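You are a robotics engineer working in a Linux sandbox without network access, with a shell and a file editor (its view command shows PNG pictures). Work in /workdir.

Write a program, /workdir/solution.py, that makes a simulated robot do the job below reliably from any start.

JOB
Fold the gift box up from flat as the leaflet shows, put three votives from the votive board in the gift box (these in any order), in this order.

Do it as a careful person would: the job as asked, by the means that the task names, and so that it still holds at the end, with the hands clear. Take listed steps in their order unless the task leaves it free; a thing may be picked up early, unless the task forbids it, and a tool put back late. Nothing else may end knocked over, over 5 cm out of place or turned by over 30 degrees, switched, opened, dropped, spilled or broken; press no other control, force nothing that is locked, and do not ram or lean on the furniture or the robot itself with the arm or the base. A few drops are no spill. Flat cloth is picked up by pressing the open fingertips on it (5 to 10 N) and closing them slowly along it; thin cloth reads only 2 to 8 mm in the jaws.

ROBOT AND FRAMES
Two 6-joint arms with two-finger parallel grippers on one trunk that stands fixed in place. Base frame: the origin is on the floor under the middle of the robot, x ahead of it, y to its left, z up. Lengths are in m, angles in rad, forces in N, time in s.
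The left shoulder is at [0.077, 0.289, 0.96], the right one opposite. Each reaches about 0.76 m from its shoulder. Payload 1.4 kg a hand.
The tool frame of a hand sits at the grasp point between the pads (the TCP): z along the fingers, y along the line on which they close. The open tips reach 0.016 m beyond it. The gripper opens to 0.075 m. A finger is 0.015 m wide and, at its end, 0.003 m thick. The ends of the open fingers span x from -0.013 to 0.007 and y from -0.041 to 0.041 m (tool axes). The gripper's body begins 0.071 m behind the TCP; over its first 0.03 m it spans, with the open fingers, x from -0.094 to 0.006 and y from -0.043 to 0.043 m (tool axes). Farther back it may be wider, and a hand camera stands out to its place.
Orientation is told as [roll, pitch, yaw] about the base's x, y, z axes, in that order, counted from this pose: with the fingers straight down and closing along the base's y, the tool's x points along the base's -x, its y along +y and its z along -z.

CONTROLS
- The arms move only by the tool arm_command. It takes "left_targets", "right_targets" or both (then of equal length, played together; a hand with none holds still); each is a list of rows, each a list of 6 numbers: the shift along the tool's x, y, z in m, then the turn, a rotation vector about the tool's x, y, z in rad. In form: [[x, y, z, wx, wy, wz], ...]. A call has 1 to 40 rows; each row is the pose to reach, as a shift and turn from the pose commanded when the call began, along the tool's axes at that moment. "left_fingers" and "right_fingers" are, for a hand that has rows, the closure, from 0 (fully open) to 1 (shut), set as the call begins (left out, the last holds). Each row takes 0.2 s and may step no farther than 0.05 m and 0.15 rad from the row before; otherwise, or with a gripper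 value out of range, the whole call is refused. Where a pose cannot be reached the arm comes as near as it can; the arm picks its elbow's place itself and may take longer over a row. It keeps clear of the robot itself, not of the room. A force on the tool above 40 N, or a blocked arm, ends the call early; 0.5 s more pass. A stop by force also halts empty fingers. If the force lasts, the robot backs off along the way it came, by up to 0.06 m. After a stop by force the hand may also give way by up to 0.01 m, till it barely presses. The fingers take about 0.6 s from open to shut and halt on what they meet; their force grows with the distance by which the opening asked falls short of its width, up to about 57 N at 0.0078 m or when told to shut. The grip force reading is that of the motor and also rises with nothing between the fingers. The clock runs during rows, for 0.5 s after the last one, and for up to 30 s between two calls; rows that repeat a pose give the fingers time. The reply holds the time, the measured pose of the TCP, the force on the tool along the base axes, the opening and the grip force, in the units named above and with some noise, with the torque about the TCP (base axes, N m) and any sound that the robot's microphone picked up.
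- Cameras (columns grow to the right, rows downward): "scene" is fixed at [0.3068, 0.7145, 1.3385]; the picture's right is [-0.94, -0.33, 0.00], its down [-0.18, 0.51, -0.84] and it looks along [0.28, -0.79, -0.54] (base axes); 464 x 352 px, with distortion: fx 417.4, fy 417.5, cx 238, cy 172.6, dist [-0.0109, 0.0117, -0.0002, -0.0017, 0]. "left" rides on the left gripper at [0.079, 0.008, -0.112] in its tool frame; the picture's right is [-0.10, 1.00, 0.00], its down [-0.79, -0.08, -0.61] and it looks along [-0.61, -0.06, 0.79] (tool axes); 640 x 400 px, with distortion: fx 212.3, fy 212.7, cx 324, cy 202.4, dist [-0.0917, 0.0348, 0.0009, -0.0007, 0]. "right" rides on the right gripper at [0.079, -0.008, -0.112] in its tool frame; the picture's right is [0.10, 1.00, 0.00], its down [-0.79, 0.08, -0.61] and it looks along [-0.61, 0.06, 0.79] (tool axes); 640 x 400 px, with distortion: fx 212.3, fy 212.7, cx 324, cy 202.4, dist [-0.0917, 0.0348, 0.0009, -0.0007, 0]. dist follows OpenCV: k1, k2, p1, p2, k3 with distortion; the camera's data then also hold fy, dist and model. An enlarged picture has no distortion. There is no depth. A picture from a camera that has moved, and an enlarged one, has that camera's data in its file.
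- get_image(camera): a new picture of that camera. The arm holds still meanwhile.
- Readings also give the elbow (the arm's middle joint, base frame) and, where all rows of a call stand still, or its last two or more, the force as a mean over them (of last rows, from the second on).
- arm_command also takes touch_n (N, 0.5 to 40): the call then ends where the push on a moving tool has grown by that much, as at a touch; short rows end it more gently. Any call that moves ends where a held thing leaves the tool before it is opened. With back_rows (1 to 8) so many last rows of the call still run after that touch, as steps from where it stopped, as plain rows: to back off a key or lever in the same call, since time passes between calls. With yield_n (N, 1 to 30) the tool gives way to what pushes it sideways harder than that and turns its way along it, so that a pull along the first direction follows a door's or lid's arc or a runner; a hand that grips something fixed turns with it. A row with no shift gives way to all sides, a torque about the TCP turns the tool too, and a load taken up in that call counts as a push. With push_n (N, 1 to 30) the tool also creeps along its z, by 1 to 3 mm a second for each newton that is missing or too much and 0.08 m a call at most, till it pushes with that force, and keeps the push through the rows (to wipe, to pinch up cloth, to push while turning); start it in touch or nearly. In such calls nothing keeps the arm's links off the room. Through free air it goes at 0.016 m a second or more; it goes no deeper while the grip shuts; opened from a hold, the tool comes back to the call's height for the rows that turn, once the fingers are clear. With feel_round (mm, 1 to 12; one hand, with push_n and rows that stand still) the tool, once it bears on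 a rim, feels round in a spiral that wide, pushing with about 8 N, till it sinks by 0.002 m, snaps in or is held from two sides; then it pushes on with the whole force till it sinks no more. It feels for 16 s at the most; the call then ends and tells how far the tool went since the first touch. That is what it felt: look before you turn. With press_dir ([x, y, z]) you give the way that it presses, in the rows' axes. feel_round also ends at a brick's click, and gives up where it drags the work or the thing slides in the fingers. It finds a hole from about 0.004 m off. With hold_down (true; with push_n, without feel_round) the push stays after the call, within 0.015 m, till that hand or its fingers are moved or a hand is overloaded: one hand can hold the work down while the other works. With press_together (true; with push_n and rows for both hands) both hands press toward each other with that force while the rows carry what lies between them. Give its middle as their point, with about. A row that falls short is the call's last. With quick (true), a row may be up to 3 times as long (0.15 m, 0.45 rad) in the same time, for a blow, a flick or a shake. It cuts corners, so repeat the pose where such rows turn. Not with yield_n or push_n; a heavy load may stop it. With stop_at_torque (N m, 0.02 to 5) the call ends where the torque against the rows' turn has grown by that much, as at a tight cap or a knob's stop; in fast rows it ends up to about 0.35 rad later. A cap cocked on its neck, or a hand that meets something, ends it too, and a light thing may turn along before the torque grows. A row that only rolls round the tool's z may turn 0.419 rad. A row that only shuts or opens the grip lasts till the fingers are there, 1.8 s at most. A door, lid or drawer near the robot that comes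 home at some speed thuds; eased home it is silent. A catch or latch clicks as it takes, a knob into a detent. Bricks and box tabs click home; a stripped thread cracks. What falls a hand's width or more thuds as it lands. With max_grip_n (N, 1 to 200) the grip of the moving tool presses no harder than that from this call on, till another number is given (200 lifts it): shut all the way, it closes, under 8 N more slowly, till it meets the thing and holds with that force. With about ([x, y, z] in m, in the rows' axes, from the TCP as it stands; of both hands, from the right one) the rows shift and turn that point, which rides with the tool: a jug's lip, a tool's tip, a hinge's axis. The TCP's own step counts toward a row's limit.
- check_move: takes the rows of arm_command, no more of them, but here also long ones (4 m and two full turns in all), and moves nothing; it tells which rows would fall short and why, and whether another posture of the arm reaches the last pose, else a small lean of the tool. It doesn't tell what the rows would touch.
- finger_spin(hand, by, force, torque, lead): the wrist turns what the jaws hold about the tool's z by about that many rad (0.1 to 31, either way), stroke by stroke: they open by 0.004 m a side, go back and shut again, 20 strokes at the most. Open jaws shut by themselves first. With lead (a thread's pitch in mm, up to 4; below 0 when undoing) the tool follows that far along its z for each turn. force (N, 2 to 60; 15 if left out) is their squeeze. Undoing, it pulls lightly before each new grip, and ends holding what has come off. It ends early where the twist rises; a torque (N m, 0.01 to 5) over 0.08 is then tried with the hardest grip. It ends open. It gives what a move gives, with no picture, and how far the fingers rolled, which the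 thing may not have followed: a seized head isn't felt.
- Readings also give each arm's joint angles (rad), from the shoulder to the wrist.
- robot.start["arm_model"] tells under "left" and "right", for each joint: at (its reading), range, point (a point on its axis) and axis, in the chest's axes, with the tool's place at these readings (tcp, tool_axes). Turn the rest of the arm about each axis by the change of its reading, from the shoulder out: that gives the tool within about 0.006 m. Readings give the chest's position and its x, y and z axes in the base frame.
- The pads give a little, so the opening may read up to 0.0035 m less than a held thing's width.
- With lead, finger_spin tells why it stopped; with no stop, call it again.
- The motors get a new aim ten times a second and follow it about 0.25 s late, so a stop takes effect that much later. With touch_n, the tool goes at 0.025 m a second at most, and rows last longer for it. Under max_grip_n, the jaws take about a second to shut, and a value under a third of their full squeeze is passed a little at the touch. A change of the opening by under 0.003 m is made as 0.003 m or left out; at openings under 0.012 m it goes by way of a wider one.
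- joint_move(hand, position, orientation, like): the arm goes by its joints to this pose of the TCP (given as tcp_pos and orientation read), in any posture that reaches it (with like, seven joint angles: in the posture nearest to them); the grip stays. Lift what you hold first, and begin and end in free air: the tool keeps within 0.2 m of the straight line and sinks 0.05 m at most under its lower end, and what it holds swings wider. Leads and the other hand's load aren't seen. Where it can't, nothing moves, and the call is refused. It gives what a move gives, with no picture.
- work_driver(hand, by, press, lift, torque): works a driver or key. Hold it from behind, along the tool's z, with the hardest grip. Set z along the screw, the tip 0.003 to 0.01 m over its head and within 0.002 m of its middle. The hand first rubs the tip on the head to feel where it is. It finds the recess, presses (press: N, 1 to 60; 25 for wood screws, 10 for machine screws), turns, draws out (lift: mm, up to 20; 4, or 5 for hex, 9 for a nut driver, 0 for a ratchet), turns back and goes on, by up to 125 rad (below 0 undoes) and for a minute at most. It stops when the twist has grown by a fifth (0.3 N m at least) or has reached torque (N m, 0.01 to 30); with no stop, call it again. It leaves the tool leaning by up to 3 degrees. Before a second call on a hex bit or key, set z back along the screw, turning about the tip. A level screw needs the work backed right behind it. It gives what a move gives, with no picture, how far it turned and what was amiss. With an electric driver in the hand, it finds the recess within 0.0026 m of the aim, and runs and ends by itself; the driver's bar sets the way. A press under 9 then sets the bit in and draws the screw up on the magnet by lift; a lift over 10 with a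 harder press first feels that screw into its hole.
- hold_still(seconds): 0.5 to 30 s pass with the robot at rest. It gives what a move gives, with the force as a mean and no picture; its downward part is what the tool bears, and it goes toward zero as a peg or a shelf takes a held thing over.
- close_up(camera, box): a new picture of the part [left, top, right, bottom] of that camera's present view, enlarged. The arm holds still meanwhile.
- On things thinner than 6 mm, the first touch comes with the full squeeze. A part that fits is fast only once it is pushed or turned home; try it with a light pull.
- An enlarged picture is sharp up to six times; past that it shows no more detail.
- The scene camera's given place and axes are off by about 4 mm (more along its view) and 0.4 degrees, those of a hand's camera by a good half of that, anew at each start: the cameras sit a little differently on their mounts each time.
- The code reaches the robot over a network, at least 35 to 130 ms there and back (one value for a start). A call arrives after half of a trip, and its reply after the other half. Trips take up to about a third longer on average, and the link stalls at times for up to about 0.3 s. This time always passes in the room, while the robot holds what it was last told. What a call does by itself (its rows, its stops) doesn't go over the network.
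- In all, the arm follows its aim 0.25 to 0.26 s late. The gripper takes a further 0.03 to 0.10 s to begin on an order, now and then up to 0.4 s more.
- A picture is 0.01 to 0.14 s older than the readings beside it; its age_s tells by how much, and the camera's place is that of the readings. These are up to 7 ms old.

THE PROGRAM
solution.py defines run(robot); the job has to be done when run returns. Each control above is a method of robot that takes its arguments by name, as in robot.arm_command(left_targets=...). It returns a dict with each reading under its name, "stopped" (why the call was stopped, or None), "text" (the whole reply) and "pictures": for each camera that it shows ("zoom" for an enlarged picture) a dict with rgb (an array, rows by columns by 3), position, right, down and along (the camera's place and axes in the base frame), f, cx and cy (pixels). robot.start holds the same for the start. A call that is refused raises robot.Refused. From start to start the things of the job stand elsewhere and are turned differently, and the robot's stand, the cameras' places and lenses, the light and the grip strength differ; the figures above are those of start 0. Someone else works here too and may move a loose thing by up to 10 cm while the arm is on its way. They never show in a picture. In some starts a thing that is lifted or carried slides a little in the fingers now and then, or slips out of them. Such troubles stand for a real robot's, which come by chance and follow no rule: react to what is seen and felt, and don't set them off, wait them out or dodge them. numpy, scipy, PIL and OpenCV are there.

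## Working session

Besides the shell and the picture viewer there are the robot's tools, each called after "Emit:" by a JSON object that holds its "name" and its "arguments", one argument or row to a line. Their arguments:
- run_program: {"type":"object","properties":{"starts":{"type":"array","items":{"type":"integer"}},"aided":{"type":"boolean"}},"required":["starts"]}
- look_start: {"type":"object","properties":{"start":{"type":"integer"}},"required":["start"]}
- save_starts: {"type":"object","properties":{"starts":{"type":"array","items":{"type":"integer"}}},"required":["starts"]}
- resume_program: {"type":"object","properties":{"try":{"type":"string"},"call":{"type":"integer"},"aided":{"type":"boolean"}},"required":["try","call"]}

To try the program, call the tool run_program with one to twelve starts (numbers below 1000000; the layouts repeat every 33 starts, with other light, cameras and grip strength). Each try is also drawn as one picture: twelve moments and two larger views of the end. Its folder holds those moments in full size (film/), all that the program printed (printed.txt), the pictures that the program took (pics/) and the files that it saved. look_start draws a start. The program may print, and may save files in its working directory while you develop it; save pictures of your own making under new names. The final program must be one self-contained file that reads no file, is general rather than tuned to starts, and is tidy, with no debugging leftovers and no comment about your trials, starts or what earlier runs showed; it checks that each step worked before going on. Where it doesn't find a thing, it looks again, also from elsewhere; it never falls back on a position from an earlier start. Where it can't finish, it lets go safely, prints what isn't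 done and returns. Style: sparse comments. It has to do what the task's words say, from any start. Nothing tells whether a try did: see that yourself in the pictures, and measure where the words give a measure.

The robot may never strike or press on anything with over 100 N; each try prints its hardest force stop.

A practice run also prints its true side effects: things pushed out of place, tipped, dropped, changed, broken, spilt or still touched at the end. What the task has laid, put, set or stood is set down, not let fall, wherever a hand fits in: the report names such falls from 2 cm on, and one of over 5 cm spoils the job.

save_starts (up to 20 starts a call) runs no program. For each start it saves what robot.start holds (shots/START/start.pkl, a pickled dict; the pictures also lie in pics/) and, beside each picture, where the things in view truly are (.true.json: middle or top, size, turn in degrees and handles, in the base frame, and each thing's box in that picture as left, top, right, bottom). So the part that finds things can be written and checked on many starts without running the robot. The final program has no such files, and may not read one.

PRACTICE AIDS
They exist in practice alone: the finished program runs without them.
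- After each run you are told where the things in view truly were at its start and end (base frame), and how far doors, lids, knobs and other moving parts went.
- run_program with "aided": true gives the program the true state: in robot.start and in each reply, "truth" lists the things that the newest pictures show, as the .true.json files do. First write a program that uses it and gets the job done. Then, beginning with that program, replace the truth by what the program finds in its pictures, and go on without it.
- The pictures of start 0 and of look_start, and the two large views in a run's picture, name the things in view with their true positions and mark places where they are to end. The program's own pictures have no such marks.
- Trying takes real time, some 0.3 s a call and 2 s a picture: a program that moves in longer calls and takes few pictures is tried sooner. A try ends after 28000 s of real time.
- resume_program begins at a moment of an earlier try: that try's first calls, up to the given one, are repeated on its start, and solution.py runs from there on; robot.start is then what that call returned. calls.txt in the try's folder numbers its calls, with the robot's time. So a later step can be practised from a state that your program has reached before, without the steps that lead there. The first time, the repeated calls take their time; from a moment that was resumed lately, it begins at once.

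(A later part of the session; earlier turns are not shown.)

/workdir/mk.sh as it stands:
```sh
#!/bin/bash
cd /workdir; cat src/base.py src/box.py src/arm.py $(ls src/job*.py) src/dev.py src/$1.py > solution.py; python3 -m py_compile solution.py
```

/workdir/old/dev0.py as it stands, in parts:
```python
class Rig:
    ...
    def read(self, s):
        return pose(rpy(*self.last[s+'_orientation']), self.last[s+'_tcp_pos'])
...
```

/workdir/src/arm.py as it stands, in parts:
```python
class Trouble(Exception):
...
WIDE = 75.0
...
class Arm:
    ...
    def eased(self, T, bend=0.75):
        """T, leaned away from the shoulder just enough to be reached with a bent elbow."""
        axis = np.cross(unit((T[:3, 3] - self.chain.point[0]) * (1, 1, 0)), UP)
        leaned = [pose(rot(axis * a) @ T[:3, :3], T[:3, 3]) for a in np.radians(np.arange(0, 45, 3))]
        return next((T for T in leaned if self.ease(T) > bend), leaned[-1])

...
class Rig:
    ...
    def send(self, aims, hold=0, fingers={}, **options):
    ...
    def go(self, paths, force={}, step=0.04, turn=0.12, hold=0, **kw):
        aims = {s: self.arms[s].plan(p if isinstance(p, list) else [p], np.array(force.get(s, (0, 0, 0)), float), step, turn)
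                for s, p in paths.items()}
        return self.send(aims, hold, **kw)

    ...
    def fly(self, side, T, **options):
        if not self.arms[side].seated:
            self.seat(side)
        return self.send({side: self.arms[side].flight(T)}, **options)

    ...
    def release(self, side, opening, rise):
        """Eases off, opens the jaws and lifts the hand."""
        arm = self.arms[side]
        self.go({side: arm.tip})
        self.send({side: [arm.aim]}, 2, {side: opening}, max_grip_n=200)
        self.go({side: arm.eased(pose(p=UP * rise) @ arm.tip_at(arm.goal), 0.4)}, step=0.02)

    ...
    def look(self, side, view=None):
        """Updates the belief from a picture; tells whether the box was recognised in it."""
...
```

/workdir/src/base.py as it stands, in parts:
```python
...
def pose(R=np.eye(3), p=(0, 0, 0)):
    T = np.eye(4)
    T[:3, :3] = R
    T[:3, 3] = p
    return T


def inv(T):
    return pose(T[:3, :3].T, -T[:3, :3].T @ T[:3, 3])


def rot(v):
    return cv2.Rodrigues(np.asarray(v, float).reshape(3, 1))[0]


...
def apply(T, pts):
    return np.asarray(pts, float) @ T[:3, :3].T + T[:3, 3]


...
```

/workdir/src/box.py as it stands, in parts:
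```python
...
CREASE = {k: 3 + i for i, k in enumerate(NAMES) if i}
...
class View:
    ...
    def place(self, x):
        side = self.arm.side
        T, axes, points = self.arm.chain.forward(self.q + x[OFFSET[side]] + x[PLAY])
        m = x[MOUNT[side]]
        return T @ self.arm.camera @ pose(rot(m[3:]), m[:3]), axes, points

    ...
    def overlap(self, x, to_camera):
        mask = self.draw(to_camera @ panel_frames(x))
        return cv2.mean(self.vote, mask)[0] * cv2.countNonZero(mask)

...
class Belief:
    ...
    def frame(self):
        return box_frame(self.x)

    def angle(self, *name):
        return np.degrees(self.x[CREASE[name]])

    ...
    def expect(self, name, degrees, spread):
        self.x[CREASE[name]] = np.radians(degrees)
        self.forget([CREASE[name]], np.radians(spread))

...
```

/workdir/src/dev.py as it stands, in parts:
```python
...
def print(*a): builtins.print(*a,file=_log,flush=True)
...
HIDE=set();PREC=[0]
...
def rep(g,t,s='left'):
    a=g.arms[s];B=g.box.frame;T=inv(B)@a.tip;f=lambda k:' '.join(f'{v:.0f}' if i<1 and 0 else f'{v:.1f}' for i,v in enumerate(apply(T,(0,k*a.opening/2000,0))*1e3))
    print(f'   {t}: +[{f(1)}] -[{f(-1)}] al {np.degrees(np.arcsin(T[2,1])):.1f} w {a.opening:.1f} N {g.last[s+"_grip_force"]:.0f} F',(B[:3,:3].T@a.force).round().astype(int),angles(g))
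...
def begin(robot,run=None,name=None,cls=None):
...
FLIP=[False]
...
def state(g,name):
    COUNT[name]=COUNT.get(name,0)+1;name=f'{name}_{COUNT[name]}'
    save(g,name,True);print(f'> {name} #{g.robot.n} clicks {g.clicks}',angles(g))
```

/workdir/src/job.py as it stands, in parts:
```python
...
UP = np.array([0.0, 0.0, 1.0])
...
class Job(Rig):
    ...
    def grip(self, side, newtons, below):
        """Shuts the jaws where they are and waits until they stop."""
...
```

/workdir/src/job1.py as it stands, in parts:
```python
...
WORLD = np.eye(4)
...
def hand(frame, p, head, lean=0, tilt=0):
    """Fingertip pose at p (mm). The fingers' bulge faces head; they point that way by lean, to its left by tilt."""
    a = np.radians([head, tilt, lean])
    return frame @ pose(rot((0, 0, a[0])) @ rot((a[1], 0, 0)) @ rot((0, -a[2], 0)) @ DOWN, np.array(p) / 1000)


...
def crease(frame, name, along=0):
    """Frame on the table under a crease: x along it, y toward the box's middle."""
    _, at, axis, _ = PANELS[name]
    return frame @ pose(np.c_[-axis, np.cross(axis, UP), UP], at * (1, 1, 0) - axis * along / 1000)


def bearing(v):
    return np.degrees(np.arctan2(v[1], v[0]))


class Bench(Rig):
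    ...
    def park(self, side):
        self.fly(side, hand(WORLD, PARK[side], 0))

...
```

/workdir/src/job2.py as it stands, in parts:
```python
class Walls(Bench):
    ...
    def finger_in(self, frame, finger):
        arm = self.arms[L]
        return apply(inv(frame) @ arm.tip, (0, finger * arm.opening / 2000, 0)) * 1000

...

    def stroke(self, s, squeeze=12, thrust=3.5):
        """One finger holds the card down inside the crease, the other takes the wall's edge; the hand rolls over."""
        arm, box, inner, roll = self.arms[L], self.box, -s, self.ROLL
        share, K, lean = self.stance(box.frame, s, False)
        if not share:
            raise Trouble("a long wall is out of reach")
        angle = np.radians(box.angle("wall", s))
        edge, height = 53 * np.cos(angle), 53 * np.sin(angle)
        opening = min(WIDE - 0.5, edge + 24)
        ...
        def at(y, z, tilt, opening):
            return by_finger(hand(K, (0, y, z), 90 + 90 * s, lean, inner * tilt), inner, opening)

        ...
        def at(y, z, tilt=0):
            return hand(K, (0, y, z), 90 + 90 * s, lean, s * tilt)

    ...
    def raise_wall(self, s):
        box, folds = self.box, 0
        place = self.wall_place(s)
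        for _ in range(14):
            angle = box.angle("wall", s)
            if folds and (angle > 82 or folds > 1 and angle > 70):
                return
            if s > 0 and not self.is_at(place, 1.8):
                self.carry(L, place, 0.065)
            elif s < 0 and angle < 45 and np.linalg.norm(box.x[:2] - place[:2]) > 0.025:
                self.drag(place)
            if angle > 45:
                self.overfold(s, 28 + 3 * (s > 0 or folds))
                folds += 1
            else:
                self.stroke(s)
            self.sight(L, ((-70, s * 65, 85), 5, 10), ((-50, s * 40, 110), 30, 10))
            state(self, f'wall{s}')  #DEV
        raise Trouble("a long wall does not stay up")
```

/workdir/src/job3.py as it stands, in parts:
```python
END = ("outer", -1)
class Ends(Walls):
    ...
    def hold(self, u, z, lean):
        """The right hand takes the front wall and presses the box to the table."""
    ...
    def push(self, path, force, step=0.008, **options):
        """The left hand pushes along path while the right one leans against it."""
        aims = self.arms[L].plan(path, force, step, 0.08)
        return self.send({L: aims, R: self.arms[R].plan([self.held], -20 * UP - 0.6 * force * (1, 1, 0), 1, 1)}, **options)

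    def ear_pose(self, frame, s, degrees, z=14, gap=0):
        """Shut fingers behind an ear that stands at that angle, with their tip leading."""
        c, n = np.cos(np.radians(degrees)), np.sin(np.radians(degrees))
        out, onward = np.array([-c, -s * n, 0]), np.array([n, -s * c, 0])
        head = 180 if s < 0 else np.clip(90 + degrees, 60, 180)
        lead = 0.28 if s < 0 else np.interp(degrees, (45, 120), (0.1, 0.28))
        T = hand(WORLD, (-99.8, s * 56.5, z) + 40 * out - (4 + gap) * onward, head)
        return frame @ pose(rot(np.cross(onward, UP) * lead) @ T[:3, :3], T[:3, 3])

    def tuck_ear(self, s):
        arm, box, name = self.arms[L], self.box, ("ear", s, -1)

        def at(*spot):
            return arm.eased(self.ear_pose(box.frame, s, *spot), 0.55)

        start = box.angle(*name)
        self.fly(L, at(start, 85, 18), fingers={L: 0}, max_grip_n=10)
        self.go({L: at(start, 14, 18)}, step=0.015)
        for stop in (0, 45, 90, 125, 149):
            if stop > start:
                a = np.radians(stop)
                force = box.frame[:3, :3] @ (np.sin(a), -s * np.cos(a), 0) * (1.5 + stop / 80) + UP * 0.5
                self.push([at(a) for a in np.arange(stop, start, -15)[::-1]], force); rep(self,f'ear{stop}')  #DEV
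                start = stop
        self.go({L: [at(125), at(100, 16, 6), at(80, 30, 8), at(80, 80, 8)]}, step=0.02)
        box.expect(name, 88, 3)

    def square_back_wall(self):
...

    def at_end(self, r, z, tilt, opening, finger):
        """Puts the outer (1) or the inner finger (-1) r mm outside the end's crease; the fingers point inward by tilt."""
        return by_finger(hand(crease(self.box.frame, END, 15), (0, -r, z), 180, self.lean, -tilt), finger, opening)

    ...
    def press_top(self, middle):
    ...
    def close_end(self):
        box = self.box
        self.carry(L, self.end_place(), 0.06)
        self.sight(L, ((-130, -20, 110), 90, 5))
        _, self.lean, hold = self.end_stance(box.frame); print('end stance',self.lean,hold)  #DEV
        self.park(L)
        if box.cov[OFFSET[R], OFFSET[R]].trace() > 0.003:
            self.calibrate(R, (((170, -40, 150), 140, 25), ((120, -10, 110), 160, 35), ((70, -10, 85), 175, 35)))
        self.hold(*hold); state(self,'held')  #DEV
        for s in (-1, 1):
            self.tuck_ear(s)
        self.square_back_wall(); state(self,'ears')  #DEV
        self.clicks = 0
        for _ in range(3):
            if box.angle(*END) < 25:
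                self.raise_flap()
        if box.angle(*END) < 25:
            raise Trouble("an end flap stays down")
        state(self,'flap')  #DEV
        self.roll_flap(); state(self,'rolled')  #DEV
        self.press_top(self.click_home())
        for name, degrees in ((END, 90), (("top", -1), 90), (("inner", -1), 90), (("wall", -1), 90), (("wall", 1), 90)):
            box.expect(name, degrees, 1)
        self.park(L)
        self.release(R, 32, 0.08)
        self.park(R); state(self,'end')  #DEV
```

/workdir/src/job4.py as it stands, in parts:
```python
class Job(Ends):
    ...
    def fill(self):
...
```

```bash
cd /workdir; python3 - <<'E'
p='src/job2.py';s=open(p).read()
s=s.replace("def stroke(self, s, squeeze=12, thrust=3.5):","def stroke(self, s, squeeze, thrust):")
s=s.replace("box, folds = self.box, 0","box, folds, squeeze = self.box, 0, 14")
s=s.replace("""            else:
                self.stroke(s)
""","""            elif angle > 8:
                self.stroke(s, 12, 3.5)
            else:
                squeeze = min(squeeze + 3, 24)
                self.stroke(s, squeeze, 6)
""")
open(p,'w').write(s)
p='src/job3.py';s=open(p).read()
s=s.replace('''    def ear_pose(self, frame, s, degrees, z=14, gap=0):
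        """Shut fingers behind an ear that stands at that angle, with their tip leading."""
        c, n = np.cos(np.radians(degrees)), np.sin(np.radians(degrees))
        out, onward = np.array([-c, -s * n, 0]), np.array([n, -s * c, 0])
        head = 180 if s < 0 else np.clip(90 + degrees, 60, 180)
        lead = 0.28 if s < 0 else np.interp(degrees, (45, 120), (0.1, 0.28))
        T = hand(WORLD, (-99.8, s * 56.5, z) + 40 * out - (4 + gap) * onward, head)
        return frame @ pose(rot(np.cross(onward, UP) * lead) @ T[:3, :3], T[:3, 3])
''','''    def ear_pose(self, frame, s, degrees, z=14, gap=0):
        """Shut fingers behind an ear that stands at that angle, with their tip leading."""
        c, n = np.cos(np.radians(degrees)), np.sin(np.radians(degrees))
        out, onward = np.array([-c, -s * n, 0]), np.array([n, -s * c, 0])
        p = (-99.8, s * 56.5, z) + 40 * out - (4 + gap) * onward
        wrist_limit = bearing(apply(frame, p / 1000) - self.arms[L].chain.point[0]) - bearing(frame[:, 0]) + 104
        head = min(180 if s < 0 else np.clip(90 + degrees, 60, 180), wrist_limit)
        lead = 0.28 if s < 0 else np.interp(degrees, (45, 120), (0.1, 0.28))
        return frame @ pose(rot(np.cross(onward, UP) * lead) @ hand(WORLD, p, head)[:3, :3], p / 1000)
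''')
s=s.replace('''        start = box.angle(*name)
        self.fly(L, at(start, 85, 18), fingers={L: 0}, max_grip_n=10)
        self.go({L: at(start, 14, 18)}, step=0.015)
        for stop in (0, 45, 90, 125, 149):
            if stop > start:
                a = np.radians(stop)
                force = box.frame[:3, :3] @ (np.sin(a), -s * np.cos(a), 0) * (1.5 + stop / 80) + UP * 0.5
                self.push([at(a) for a in np.arange(stop, start, -15)[::-1]], force); rep(self,f'ear{stop}')  #DEV
                start = stop
''','''        stops = (-36, 0, 45, 90, 125, 149)
        self.fly(L, at(stops[0], 85, 18), fingers={L: 0}, max_grip_n=10)
        self.go({L: at(stops[0], 14, 18)}, step=0.015); rep(self,'behind')  #DEV
        for start, stop in zip(stops, stops[1:]):
            a = np.radians(stop)
            force = box.frame[:3, :3] @ (np.sin(a), -s * np.cos(a), 0) * (1.5 + stop / 80) + UP * 0.5
            self.push([at(a) for a in np.arange(stop, start, -15)[::-1]], force); rep(self,f'ear{stop}')  #DEV
''')
s=s.replace('''    def at_end(self, r''','''    def ears_out(self):
        """The sides whose ears still show against the table, seen from above the end."""
        box, out = self.box, []
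        self.fly(L, self.arms[L].eased(hand(box.frame, (-125, 70, 85), 90)), fingers={L: WIDE}, max_grip_n=200)
        view = self.view(L)
        self.look(L, view)
        to_camera = inv(view.place(box.x)[0])
        for s in (-1, 1):
            x, covers = box.x.copy(), []
            for degrees in (88, 30, 15, 0, -15, -30):
                x[CREASE["ear", s, -1]] = np.radians(degrees)
                covers.append(view.overlap(x, to_camera))
            out += [s] * bool(max(covers) > covers[0] + 150); print('  ears',s,np.round(np.array(covers)-covers[0]))  #DEV
        return out

    def tuck_ears(self):
        out = (-1, 1)
        for _ in range(3):
            for s in out:
                self.tuck_ear(s)
            self.square_back_wall()
            out = self.ears_out()
            if not out:
                return
        raise Trouble("an ear does not stay in")

    def at_end(self, r''')
s=s.replace('''        for s in (-1, 1):
            self.tuck_ear(s)
        self.square_back_wall(); state(self,'ears')  #DEV
''','''        self.tuck_ears(); state(self,'ears')  #DEV
''')
s=s.replace('''        self.hold(*hold); state(self,'held')  #DEV
''','''        self.hold(*hold); state(self,'held')  #DEV
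        self.finish_end()

    def finish_end(self):
        box = self.box
''')
open(p,'w').write(s)
E
cat > src/e1.py <<'E'
def run(robot):
    g=begin(robot,'076_start9','held_2');FLIP[0]=True
    try:
        g.ears_out()
        g.finish_end()
        g.fill();g.park(R);print('> DONE')
    except Exception:
        import traceback;print(traceback.format_exc()[-900:])
E
./mk.sh e1
```

```text
(no output)
```

Emit:
{"name": "resume_program", "arguments": {
  "try": "076_start9",
  "call": 402,
  "aided": true
}}

```text
start 9: the program ran to its end; ended at 742 s after 99 calls; force stops 0; side effects: fair box back is still touched; picture: runs/078_start9/film.png
truly, at the start (base frame, m): gift box middle [0.526, 0.204, 0.741], turned -86.0 degrees; votive middle [0.567, -0.192, 0.769], turned -157.0 degrees; gift box inside top [0.53, 0.204, 0.743], turned -86.0 degrees; votive middle [0.602, -0.272, 0.769], turned -157.0 degrees; votive middle [0.533, -0.112, 0.769], turned -157.0 degrees; gift box right front ear middle [0.454, 0.074, 0.741], turned to 0.0 degrees (shut 90.0, open 0.0); gift box front wall middle [0.443, 0.198, 0.741], turned to -0.0 degrees (shut 90.0, open 0.0); gift box right outer wall middle [0.536, 0.075, 0.741], turned to 0.0 degrees (shut 90.0, open 0.0); gift box left front ear middle [0.435, 0.322, 0.741], turned to 0.0 degrees (shut 90.0, open 0.0); gift box right wall top middle [0.538, 0.045, 0.741], turned to -0.0 degrees (shut 90.0, open 0.0); gift box right inner wall middle [0.54, 0.015, 0.741], turned to -0.0 degrees (shut 90.0, open 0.0); gift box left outer wall middle [0.516, 0.334, 0.741], turned to 0.0 degrees (shut 90.0, open 0.0)
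truly, at the end (base frame, m): gift box middle [0.472, 0.088, 0.742], turned 110.0 degrees; votive middle [0.567, -0.193, 0.769], turned -157.0 degrees; gift box inside top [0.469, 0.087, 0.743], turned 110.0 degrees; votive middle [0.602, -0.273, 0.769], turned -157.0 degrees; votive middle [0.533, -0.113, 0.769], turned -157.0 degrees; gift box back wall middle [0.419, 0.069, 0.768], turned to 89.8 degrees (shut 90.0, open 0.0); gift box right inner wall middle [0.435, 0.19, 0.794], turned to 64.6 degrees (shut 90.0, open 0.0); gift box left wall top middle [0.506, -0.006, 0.795], turned to 89.2 degrees (shut 90.0, open 0.0); gift box left inner wall middle [0.505, -0.002, 0.769], turned to 90.1 degrees (shut 90.0, open 0.0); gift box left outer wall middle [0.508, -0.009, 0.769], turned to 89.5 degrees (shut 90.0, open 0.0); gift box right wall top middle [0.426, 0.215, 0.787], turned to 54.6 degrees (shut 90.0, open 0.0); gift box right back ear middle [0.408, 0.172, 0.767], turned to 88.3 degrees (shut 90.0, open 0.0); gift box right outer wall middle [0.431, 0.201, 0.763], turned to 52.1 degrees (shut 90.0, open 0.0); gift box right front ear middle [0.467, 0.195, 0.767], turned to 86.7 degrees (shut 90.0, open 0.0); gift box front wall middle [0.525, 0.108, 0.769], turned to 90.0 degrees (shut 90.0, open 0.0); votive board middle [0.567, -0.193, 0.743], turned -157.0 degrees
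truly, parts that move: gift box right front ear turns from 90 (shut) to 0 (open) degrees: 0 at the start, -55.3 to 166.3 on the way, 86.7 at the end; gift box front wall turns from 90 (shut) to 0 (open) degrees: -0 at the start, -0 to 157.4 on the way, 90 at the end; gift box right outer wall turns from 90 (shut) to 0 (open) degrees: 0 at the start, -0.1 to 90.5 on the way, 52.1 at the end; gift box left front ear turns from 90 (shut) to 0 (open) degrees: 0 at the start, -55.3 to 171 on the way, 89.5 at the end; gift box right wall top turns from 90 (shut) to 0 (open) degrees: -0 at the start, -0 to 98.6 on the way, 54.6 at the end; gift box right inner wall turns from 90 (shut) to 0 (open) degrees: -0 at the start, -0 to 112 on the way, 64.6 at the end; gift box left outer wall turns from 90 (shut) to 0 (open) degrees: 0 at the start, -1 to 90.6 on the way, 89.5 at the end; gift box left wall top turns from 90 (shut) to 0 (open) degrees: -0 at the start, -0 to 99.7 on the way, 89.2 at the end
```

```bash
cd /workdir; cut -c1-210 runs/078_start9/log.txt | sed -E 's/ (l|r)(fe|be|ow|wt|iw)=(8[5-9]|9[0-2])//g' | head -90
```

```text
  look#404 l 90 s0.01 0.468 0.102 0.745 -67.1 w-=91 e--=-17 e-+=88~3 w+=93 e+-=-31 e++=88~3 o+=89 t+=90 i+=90 | T bw=90 fw=90 rfe=-30 box 0.465 0.096 111
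  ears -1 [ 0. -0.  0.  0. -0.  0.]
  ears 1 [   0.   62.  -17. -251.   48.  630.]
   behind: +[-122.4 -101.2 13.3] -[-122.4 -101.2 13.3] al -4.5 w 0.0 N 0 F [0 1 1] bw=90 fw=90 rbe=-16 box 0.466 0.096 111
   ear0: +[-137.3 -53.6 16.8] -[-137.3 -53.6 16.8] al -15.9 w 0.0 N 0 F [ 1  1 -1] bw=90 fw=90 rbe=11 box 0.466 0.096 111
   ear45: +[-126.5 -28.0 17.8] -[-126.5 -28.0 17.8] al -16.0 w 0.0 N 0 F [-1 -3  1] bw=90 rbe=57 rfe=-30 box 0.466 0.096 111
   ear90: +[-92.5 -9.5 22.0] -[-92.5 -9.5 22.0] al -9.7 w 0.0 N 0 F [-2 -1  1] bw=90 rbe=108 rfe=-30 box 0.466 0.096 111
   ear125: +[-70.1 -26.5 19.5] -[-70.1 -26.5 19.5] al 1.0 w 0.0 N 0 F [ 0 -1  0] bw=90 fw=90 rbe=146 rfe=-30 box 0.466 0.096 111
   ear149: +[-61.3 -44.2 19.9] -[-61.3 -44.2 19.9] al 7.9 w 0.0 N 0 F [-1 -1  0] bw=90 fw=90 rbe=172 rfe=-30 box 0.466 0.096 111
   behind: +[-117.3 101.5 20.3] -[-117.3 101.5 20.3] al 0.7 w 0.0 N 0 F [-1  0  0] bw=90 fw=90 rfe=-30 box 0.466 0.097 111
   ear0: +[-141.5 49.9 10.0] -[-141.5 49.9 10.0] al 0.5 w 0.0 N 0 F [ 2  4 -1] bw=90 rfe=25 box 0.466 0.097 111
   ear45: +[-126.2 22.3 11.8] -[-126.2 22.3 11.8] al 0.7 w 0.0 N 0 F [ 0  4 -2] bw=90 rfe=65 box 0.466 0.097 111
   ear90: +[-95.8 15.7 16.0] -[-95.8 15.7 16.0] al -5.3 w 0.0 N 0 F [ 0  2 -2] bw=90 rfe=106 box 0.466 0.097 111
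   ear125: +[-67.4 31.8 22.2] -[-67.4 31.8 22.2] al -16.8 w 0.0 N 0 F [ 0  2 -2] bw=90 fw=90 rfe=146 box 0.466 0.097 111 t1
   ear149: +[-59.9 45.2 24.1] -[-59.9 45.2 24.1] al -19.3 w 0.0 N 0 F [-3 -3  1] bw=90 fw=90 rfe=166 box 0.467 0.097 111
   squared: +[-73.8 63.5 36.4] -[-73.8 63.5 36.4] al 1.1 w 0.0 N 0 F [2 6 0] bw=91 fw=90 box 0.466 0.097 111 t1
  look#426 l 80 s0.01 0.468 0.102 0.744 -67.1 w-=90~3 e--=88~3 e-+=88~3 w+=94~3 e+-=88~3 e++=88~3 o+=89 t+=90 i+=90 | T bw=91 box 0.466 0.097 111 t1
  ears -1 [ 0. -0. -0. -0. -0. -0.]
  ears 1 [    0.  -136.  -357.  -859. -1078. -1062.]
> ears_1 #426 clicks 2 bw=91 box 0.466 0.097 111 t1
   lifted: +[52.1 -58.6 47.7] -[52.1 -56.2 47.6] al 0.4 w 2.4 N 28 F [-1  2 -2] bw=91 fw=90 box 0.463 0.092 112 t1
   under: +[-202.3 -15.6 4.0] -[-141.5 -15.2 38.8] al -29.8 w 70.0 N 0 F [-1  0  0] bw=91 box 0.466 0.085 111
   landed: +[53.9 -59.9 35.8] -[53.9 -57.5 35.8] al 1.3 w 2.4 N 28 F [ 4 -5 29] bw=91 box 0.468 0.092 111
   raised: +[-97.4 -13.2 94.7] -[-37.6 -13.6 131.1] al -31.3 w 70.0 N 0 F [-3 -3  0] bw=91 fw=90 box 0.468 0.092 111
  look#441 l 190 s0.04 0.472 0.100 0.744 -67.6 w-=90~3 e--=88~3 e-+=88~3 w+=94 e+-=88~3 e++=88~3 o+=89 t+=90 i+=90 | T bw=91 fw=90 box 0.469 0.092 111
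   off: +[-257.4 -22.8 87.9] -[-196.8 -22.6 122.8] al -30.0 w 70.0 N 0 F [ 1 -1  1] bw=91 fw=90 box 0.469 0.092 111
   lifted: +[48.5 -58.5 52.6] -[48.5 -56.1 52.6] al 0.0 w 2.4 N 28 F [ 0  4 -1] bw=91 fw=90 box 0.466 0.095 112 t2
   under: +[-201.8 -15.7 3.5] -[-141.0 -15.7 38.2] al -29.7 w 70.0 N 1 F [-2  3 -1] bw=91 box 0.470 0.089 111 t2
   landed: +[56.5 -63.7 35.7] -[56.5 -61.3 35.6] al 1.6 w 2.4 N 28 F [ 5 -5 30] bw=91 riw=3 row=6 rwt=3 box 0.470 0.086 111
   raised: +[-103.4 -16.7 91.2] -[-43.1 -16.4 126.7] al -30.4 w 70.0 N 1 F [-3 -2  0] bw=91 riw=6 row=81 rwt=13 box 0.470 0.087 111
  look#455 l 182 s0.07 0.476 0.094 0.743 -68.1 w-=90~3 e--=88~3 e-+=88~3 w+=94 e+-=88~3 e++=88~3 o-=39~15 o+=89 t+=90 i+=90 | T bw=91 fw=90 riw=1 row=37 rwt=7 box 0.470
   off: +[-254.4 -20.2 84.8] -[-193.7 -19.2 119.6] al -29.8 w 70.0 N 0 F [1 0 1] bw=91 fw=90 riw=1 row=37 rwt=7 box 0.470 0.087 111
> flap_1 #455 clicks 0 bw=91 fw=90 riw=1 row=37 rwt=7 box 0.470 0.087 111
   upright: +[-139.8 -16.8 57.2] -[-102.2 -17.1 80.0] al -31.3 w 43.9 N 0 F [-2 -3  0] bw=91 riw=3 rwt=9 box 0.471 0.087 111
   c2_5: +[-126.7 -16.2 60.4] -[-89.0 -16.8 82.9] al -30.9 w 43.9 N 0 F [-3 -3  1] bw=91 riw=9 rwt=19 box 0.471 0.087 111
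   c2_15: +[-122.8 -16.4 58.5] -[-85.1 -16.7 81.0] al -30.7 w 43.9 N 0 F [-4 -2  2] bw=91 riw=12 rwt=24 box 0.471 0.087 110
   c2_30: +[-118.5 -16.2 55.1] -[-80.7 -16.6 77.4] al -30.6 w 43.9 N 0 F [-4 -2  3] bw=91 riw=12 rwt=35 box 0.471 0.087 110
   c2_45: +[-115.0 -16.1 50.6] -[-77.2 -16.6 72.7] al -30.3 w 43.9 N 0 F [-3 -2  3] bw=91 riw=12 rwt=46 box 0.471 0.087 110
   c2_60: +[-112.3 -15.8 43.3] -[-73.9 -16.2 65.3] al -29.8 w 44.2 N 1 F [ 0 -1  3] bw=91 riw=12 rwt=61 box 0.471 0.087 110
   c2_75: +[-114.7 -16.0 33.3] -[-75.9 -16.3 54.5] al -28.7 w 44.2 N 0 F [ 0 -2  4] bw=91 riw=11 box 0.471 0.087 110
   c2_90: +[-116.7 -16.1 28.8] -[-77.6 -16.4 49.6] al -28.0 w 44.2 N 1 F [-3  0  8] bw=91 riw=16 rwt=93 box 0.471 0.087 110
   c2_100: +[-116.8 -15.9 26.6] -[-77.8 -16.2 47.4] al -28.0 w 44.2 N 1 F [-1  0  8] bw=91 riw=25 box 0.471 0.087 110
   c3_47: +[-106.7 -15.6 31.7] -[-72.5 -15.8 44.1] al -19.9 w 36.4 N 1 F [ 0 -1  4] bw=90 riw=30 box 0.471 0.087 110
   c3_44: +[-104.3 -16.2 31.1] -[-74.4 -16.3 35.7] al -8.7 w 30.3 N 1 F [ 0 -2  4] bw=90 riw=37 rwt=98 box 0.471 0.087 110
   c3_36: +[-102.8 -16.1 29.9] -[-74.8 -16.1 32.7] al -5.8 w 28.2 N 1 F [-2 -2  5] bw=90 riw=43 rwt=98 box 0.471 0.087 110
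   c3_27: +[-102.0 -16.0 25.9] -[-76.5 -15.9 27.6] al -3.8 w 25.5 N 2 F [-2 -2  5] bw=90 riw=52 rwt=99 box 0.471 0.087 110
   c3_18: +[-101.9 -15.6 18.1] -[-78.1 -15.5 18.3] al -0.7 w 23.8 N 1 F [-3 -1  3] bw=90 riw=61 rwt=98 box 0.471 0.087 110
> rolled_1 #470 clicks 0 bw=90 riw=61 rwt=98 box 0.471 0.087 110
   squeezed: +[-102.7 -13.7 22.1] -[-94.2 -13.7 22.1] al -0.1 w 8.5 N 41 F [3 3 1] bw=90 riw=111 rwt=69 box 0.471 0.087 110
   slid: +[-103.4 -13.9 18.8] -[-94.9 -14.0 18.8] al 0.1 w 8.5 N 41 F [ 0  0 20] bw=90 riw=111 rwt=69 box 0.471 0.087 110
   squeezed: +[-101.7 -16.4 29.0] -[-93.2 -16.4 29.0] al -0.3 w 8.5 N 43 F [2 2 2] bw=90 riw=111 rwt=69 box 0.471 0.088 110
   slid: +[-103.9 -17.7 23.4] -[-95.4 -17.7 23.4] al 0.1 w 8.5 N 43 F [-1  0 29] bw=90 riw=112 rwt=68 box 0.471 0.088 110
   squeezed: +[-102.6 -15.1 28.4] -[-94.1 -15.1 28.4] al 0.1 w 8.5 N 41 F [1 3 4] bw=90 riw=112 rwt=68 box 0.472 0.088 110
   slid: +[-106.5 -18.4 19.3] -[-98.0 -18.5 19.2] al 0.9 w 8.5 N 41 F [-1 -2 34] bw=90 riw=111 rwt=69 box 0.472 0.088 110
   squeezed: +[-102.2 -15.7 33.9] -[-93.7 -15.7 34.0] al -0.3 w 8.5 N 43 F [1 2 2] bw=90 riw=112 rwt=68 box 0.472 0.088 110
   slid: +[-104.8 -17.4 28.9] -[-96.3 -17.5 29.0] al -0.1 w 8.5 N 43 F [-1  1 30] bw=90 riw=112 rwt=68 box 0.472 0.088 110
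Traceback (most recent call last):
  File "solution.py", line 1677, in run
    g.finish_end()
    ~~~~~~~~~~~~^^
  File "solution.py", line 1476, in finish_end
    self.press_top(self.click_home())
                   ~~~~~~~~~~~~~~~^^
  File "solution.py", line 1438, in click_home
    raise Trouble("an end wall does not click home")
<run_path>.Trouble: an end wall does not click home
```

```bash
cd /workdir; grep -B9 "held_2" runs/076_start9/log.txt | cut -c1-200| sed -E 's/ (l|r)(fe|be|ow|wt|iw)=(8[5-9]|9[0-2])//g'; ls runs/078_start9/film; python3 -c "
import cv2,glob
f=sorted(glob.glob('runs/078_start9/film/*.png'));im=cv2.imread(f[-1]);print(im.shape);cv2.imwrite('v/a.png',im)"
```

```text
   carried: +[-55.3 56.2 35.4] -[-55.3 58.6 35.4] al -0.2 w 2.4 N 20 F [ 1 -2 -1] bw=88 fw=90 rbe=-16 rfe=-30 box 0.464 0.132 -150 t1
  look#383 l 71 s0.01 0.470 0.132 0.745 30.7 w-=92 e--=-17 e-+=88~3 w+=91 e+-=-31 e++=88~3 o+=90 t+=90 i+=90 | T bw=88 fw=90 rbe=-16 rfe=-30 box 0.465 0.131 -150
carry -1 [ 0.    -0.058  0.036] [ 0.05  0.   -1.  ] 9 9 [ 0.469  0.1   -1.187]
   carried: +[-0.1 -56.2 35.0] -[-0.1 -58.6 35.0] al -0.1 w 2.4 N 19 F [2 2 1] bw=90 fw=90 rbe=-16 rfe=-30 box 0.465 0.097 112
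  look#393 l 120 s0.01 0.471 0.092 0.745 -66.6 w-=92 e--=-17 e-+=88~3 w+=91 e+-=-31 e++=88~3 o+=90 t+=90 i+=90 | T bw=90 fw=90 rbe=-16 rfe=-30 box 0.466 0.096 112
  look#395 l 163 s0.04 0.470 0.099 0.745 -66.8 w-=91 e--=-16 e-+=88~3 w+=92 e+-=-31 e++=88~3 o+=89 t+=90 i+=90 | T bw=90 fw=90 rbe=-16 rfe=-30 box 0.466 0.096 112
end stance 0 (50, 18, 33)
  look#398 r 150 s0.01 0.468 0.101 0.745 -67.0 w-=91 e--=-17 e-+=88~3 w+=93 e+-=-31 e++=88~3 o+=89 t+=90 i+=90 | T bw=90 fw=90 rbe=-16 rfe=-30 box 0.466 0.096 112
   held: +[53.1 -58.0 14.7] -[53.1 -55.6 14.7] al 0.6 w 2.4 N 30 F [ 2 -3 21] bw=90 fw=90 rbe=-16 rfe=-30 box 0.465 0.096 111
> held_2 #402 clicks 2 bw=90 fw=90 rbe=-16 rfe=-30 box 0.465 0.096 111
00_0s.png
01_37s.png
02_61s.png
03_95s.png
04_136s.png
05_191s.png
06_236s.png
07_324s.png
08_445s.png
09_585s.png
10_650s.png
11_742s.png
(400, 640, 3)
```

View /workdir/runs/078_start9/film.png

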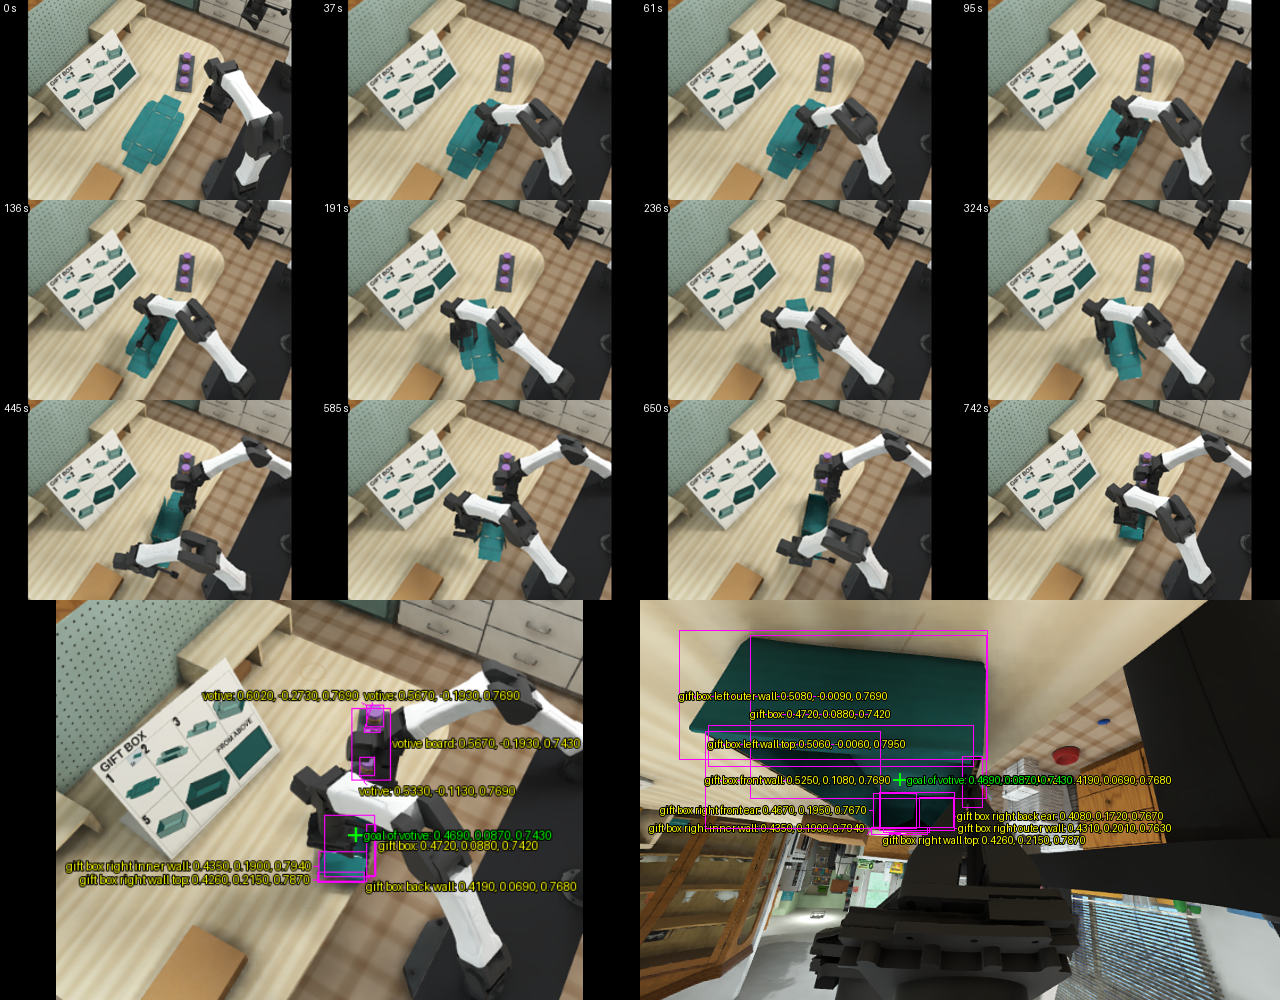

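```bash
cd /workdir; sed -n '/ears_1/,/end_1/p' runs/076_start9/log.txt | grep -vE "c2_|look" | cut -c1-170 | sed -E 's/ (l|r)(fe|be|ow)=(8[5-9]|9[0-2]|-[0-9]+)//g'; grep -n "squeezed\|slid\|top" runs/075*/log.txt | cut -c1-150 | head -12; sed -n '468,482p' runs/078_start9/calls.txt | cut -c1-200
```

```text
> ears_1 #318 clicks 0 bw=86 fw=90 box 0.469 0.147 -77
   lifted: +[49.8 -59.5 51.6] -[49.8 -57.1 51.6] al 0.7 w 2.4 N 30 F [-1  3 -1] bw=86 fw=79 row=1 box 0.462 0.150 -76 t12
   under: +[-201.5 -14.6 5.2] -[-140.8 -14.6 40.1] al -29.9 w 70.0 N 0 F [-1  2  0] bw=86 fw=78 row=1 box 0.463 0.149 -76 t12
   landed: +[53.2 -57.7 16.3] -[53.2 -55.3 16.3] al 0.4 w 2.4 N 30 F [ 2 -2 21] bw=86 fw=89 liw=4 low=8 lwt=4 box 0.470 0.147 -77
   raised: +[-103.2 -17.6 88.1] -[-42.4 -17.1 123.5] al -30.2 w 70.4 N 0 F [-1 -2 -1] bw=86 fw=90 liw=5 lwt=6 box 0.470 0.147 -77
   off: +[-253.5 -16.3 87.7] -[-192.9 -15.7 122.8] al -30.1 w 70.0 N 0 F [ 0 -3 -1] bw=86 fw=90 liw=1 low=39 lwt=1 box 0.470 0.147 -77
> flap_1 #329 clicks 0 bw=86 fw=90 liw=1 low=39 lwt=1 box 0.470 0.147 -77
   upright: +[-137.6 -18.2 55.2] -[-99.9 -17.9 78.4] al -31.6 w 44.2 N 0 F [-3  3  0] bw=85 fw=90 liw=3 lwt=5 box 0.470 0.147 -77
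   c3_47: +[-105.8 -17.0 29.7] -[-71.3 -17.2 42.1] al -19.7 w 36.7 N 2 F [1 0 2] bw=86 fw=90 liw=21 lwt=99 box 0.470 0.147 -77
   c3_44: +[-101.8 -17.8 33.6] -[-73.3 -17.8 38.5] al -9.8 w 28.9 N 1 F [-1 -2  4] bw=86 fw=90 liw=31 lwt=100 box 0.470 0.147 -77
   c3_36: +[-101.1 -17.9 33.0] -[-75.1 -17.9 35.9] al -6.3 w 26.2 N 2 F [-2 -3  5] bw=86 fw=90 liw=38 lwt=100 box 0.470 0.147 -77
   c3_27: +[-100.9 -16.8 27.2] -[-74.8 -16.8 29.2] al -4.3 w 26.2 N 2 F [-1 -1  6] bw=86 fw=90 liw=48 lwt=100 box 0.470 0.147 -77
   c3_18: +[-100.4 -16.1 20.8] -[-76.9 -16.1 21.2] al -1.0 w 23.5 N 2 F [-2 -2  4] bw=86 fw=90 liw=58 lwt=99 box 0.470 0.147 -77
> rolled_1 #344 clicks 0 bw=86 fw=90 liw=58 lwt=99 box 0.470 0.147 -77
   squeezed: +[-102.7 -15.0 23.7] -[-94.2 -15.0 23.7] al 0.2 w 8.5 N 41 F [1 4 0] bw=86 fw=90 liw=109 lwt=71 box 0.471 0.147 -77
   slid: +[-103.0 -14.6 20.4] -[-94.5 -14.7 20.4] al 0.2 w 8.5 N 42 F [ 1  2 23] bw=86 fw=90 liw=109 lwt=71 box 0.471 0.147 -77
   squeezed: +[-102.3 -16.4 30.5] -[-93.5 -16.4 30.5] al -0.3 w 8.8 N 41 F [1 2 1] bw=86 fw=90 liw=102 lwt=79 box 0.471 0.147 -77
  TEXT heard: click, click
   slid: +[-103.0 -16.0 2.2] -[-93.8 -16.0 2.2] al -0.3 w 9.2 N 14 F [ 1  1 18] bw=88 fw=89 liw=94 lwt=87 box 0.471 0.147 -77
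   top11: +[-95.5 -0.8 56.1] -[-95.5 -1.1 56.1] al 0.3 w 0.3 N 0 F [ 0 -1 13] bw=88 fw=90 liw=93 lwt=87 box 0.471 0.147 -77
   top22: +[-95.0 -1.4 54.3] -[-95.0 -1.7 54.3] al 0.1 w 0.3 N 0 F [ 0 -1 24] bw=88 fw=89 liw=90 lwt=90 box 0.471 0.147 -77
   top0: +[-96.9 0.2 57.1] -[-96.9 -0.1 57.1] al 0.5 w 0.3 N 0 F [-2 -2  3] bw=88 fw=90 liw=90 lwt=90 box 0.471 0.147 -77
> end_1 #373 clicks 2 bw=88 fw=90 liw=90 lwt=89 box 0.471 0.147 -77
24:   top8: +[-98.0 -1.0 56.4] -[-98.0 -1.0 56.4] al -0.0 w 0.0 N 26 F [ 1  0 13] liw=97.7 low=89.5 lwt=81.4 rbe=-21.4 rfe=-5.8 box 0.400 0.158 -88
25:   top15: +[-97.2 -1.6 55.2] -[-97.2 -1.6 55.2] al -0.2 w 0.0 N 26 F [ 0  1 18] liw=91.7 low=89.5 lwt=88.8 rbe=-21.4 rfe=-5.8 box 0.400 0.158 -88
26:   top22: +[-97.5 -3.4 54.2] -[-97.5 -3.4 54.2] al -0.4 w 0.0 N 26 F [ 0 -1 26] liw=90.5 low=89.5 lwt=90.0 rbe=-21.4 rfe=-5.8 box 0.400 0.158 -88
468 697.5 s arm_command
469 698.4 s arm_command
470 699.9 s arm_command
471 700.6 s arm_command
472 702.8 s arm_command
473 703.5 s arm_command
474 705.1 s arm_command
475 706.4 s arm_command
476 707.4 s arm_command
477 708.7 s arm_command
478 709.7 s arm_command
479 711.5 s arm_command
480 712.7 s arm_command
481 714.3 s arm_command
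482 715.8 s arm_command
```

```bash
cd /workdir; cat > src/e1.py <<'E'
def run(robot):
    g=begin(robot,'078_start9','rolled_1');FLIP[0]=True;HIDE.update(('bw','fw','lfe','lbe','rfe','rbe','low','lwt','liw'))
    self=g;arm, at = self.arms[L], self.at_end
    try:
        for asked,z,down in ((7.8,25,14),(7.2,25,20)):
            self.push([at(-7, z, 0, 0, 1)], UP)
            self.grip(L,45,10)
            self.push([at(-5, z, 0, 0, 1)], np.zeros(3)); rep(self,'squeezed')
            self.send({L:[arm.aim]},3,{L:asked},max_grip_n=200); rep(self,'eased')
            self.push([at(-5, z-5, 0, 0, 1)], -0.6*down * UP, 0.004); rep(self,'slid')
            self.push([at(-5, 12, 0, 0, 1)], -down * UP, 0.004); rep(self,'slid')
            self.push([arm.tip], np.zeros(3))
            if self.clicks>=2: break
            self.send({L: [arm.aim]}, 2, {L: 14}, max_grip_n=200); rep(self,'open')
        middle = self.finger_in(crease(self.box.frame, END), 0)[1]
        self.release(L, 28, 0.075); rep(self,'released')
        self.press_top(middle)
        box=self.box
        for name, degrees in ((END, 90), (("top", -1), 90), (("inner", -1), 90), (("wall", -1), 90), (("wall", 1), 90)):
            box.expect(name, degrees, 1)
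        self.park(L)
        self.release(R, 32, 0.08)
        self.park(R); state(self,'end')
        g.fill();g.park(R);print('> DONE')
    except Exception:
        import traceback;print(traceback.format_exc()[-900:])
E
./mk.sh e1
```

```text
(no output)
```

Emit:
{"name": "resume_program", "arguments": {
  "try": "078_start9",
  "call": 470,
  "aided": true
}}

```text
start 9: the program ran to its end; ended at 891 s after 133 calls; force stops 1, the hardest at 40 N; side effects: none; picture: runs/079_start9/film.png
truly, at the start (base frame, m): gift box middle [0.526, 0.204, 0.741], turned -86.0 degrees; votive middle [0.567, -0.192, 0.769], turned -157.0 degrees; gift box inside top [0.53, 0.204, 0.743], turned -86.0 degrees; votive middle [0.602, -0.272, 0.769], turned -157.0 degrees; votive middle [0.533, -0.112, 0.769], turned -157.0 degrees; gift box right front ear middle [0.454, 0.074, 0.741], turned to 0.0 degrees (shut 90.0, open 0.0); gift box front wall middle [0.443, 0.198, 0.741], turned to -0.0 degrees (shut 90.0, open 0.0); gift box right outer wall middle [0.536, 0.075, 0.741], turned to 0.0 degrees (shut 90.0, open 0.0); gift box left front ear middle [0.435, 0.322, 0.741], turned to 0.0 degrees (shut 90.0, open 0.0); gift box right wall top middle [0.538, 0.045, 0.741], turned to -0.0 degrees (shut 90.0, open 0.0); gift box right inner wall middle [0.54, 0.015, 0.741], turned to -0.0 degrees (shut 90.0, open 0.0); gift box left outer wall middle [0.516, 0.334, 0.741], turned to 0.0 degrees (shut 90.0, open 0.0)
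truly, at the end (base frame, m): gift box middle [0.476, 0.059, 0.741], turned 88.0 degrees; votive middle [0.478, 0.121, 0.766], turned -104.0 degrees; gift box inside top [0.472, 0.06, 0.743], turned 88.0 degrees; votive middle [0.474, 0.059, 0.766], turned -114.0 degrees; votive middle [0.466, -0.001, 0.766], turned -80.0 degrees; gift box left wall top middle [0.472, -0.041, 0.795], turned to 89.2 degrees (shut 90.0, open 0.0); votive board middle [0.567, -0.193, 0.743], turned -157.0 degrees; gift box left inner wall middle [0.472, -0.037, 0.769], turned to 90.1 degrees (shut 90.0, open 0.0); gift box front wall middle [0.532, 0.057, 0.768], turned to 90.0 degrees (shut 90.0, open 0.0); gift box back wall middle [0.419, 0.062, 0.768], turned to 89.4 degrees (shut 90.0, open 0.0); gift box right wall top middle [0.48, 0.16, 0.795], turned to 89.0 degrees (shut 90.0, open 0.0); gift box right back ear middle [0.448, 0.161, 0.767], turned to 89.5 degrees (shut 90.0, open 0.0); gift box right front ear middle [0.512, 0.158, 0.767], turned to 89.5 degrees (shut 90.0, open 0.0); gift box right outer wall middle [0.48, 0.163, 0.768], turned to 89.5 degrees (shut 90.0, open 0.0); gift box right inner wall middle [0.48, 0.156, 0.769], turned to 90.3 degrees (shut 90.0, open 0.0); mailing box middle [0.574, 0.579, 0.762], turned -87.0 degrees
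truly, parts that move: gift box right front ear turns from 90 (shut) to 0 (open) degrees: 0 at the start, -29.8 to 166.3 on the way, 89.5 at the end; gift box front wall turns from 90 (shut) to 0 (open) degrees: -0 at the start, -0 to 90 on the way, 90 at the end; gift box right outer wall turns from 90 (shut) to 0 (open) degrees: 0 at the start, -0.1 to 90.5 on the way, 89.5 at the end; gift box left front ear turns from 90 (shut) to 0 (open) degrees: 0 at the start, 0 to 0 on the way, 0 at the end; gift box right wall top turns from 90 (shut) to 0 (open) degrees: -0 at the start, -0 to 98.6 on the way, 89 at the end; gift box right inner wall turns from 90 (shut) to 0 (open) degrees: -0 at the start, -0 to 108.2 on the way, 90.3 at the end; gift box left outer wall turns from 90 (shut) to 0 (open) degrees: 0 at the start, 0 to 89.5 on the way, 89.5 at the end; gift box back wall turns from 90 (shut) to 0 (open) degrees: 89.9 at the start, 88.9 to 91 on the way, 89.4 at the end
```

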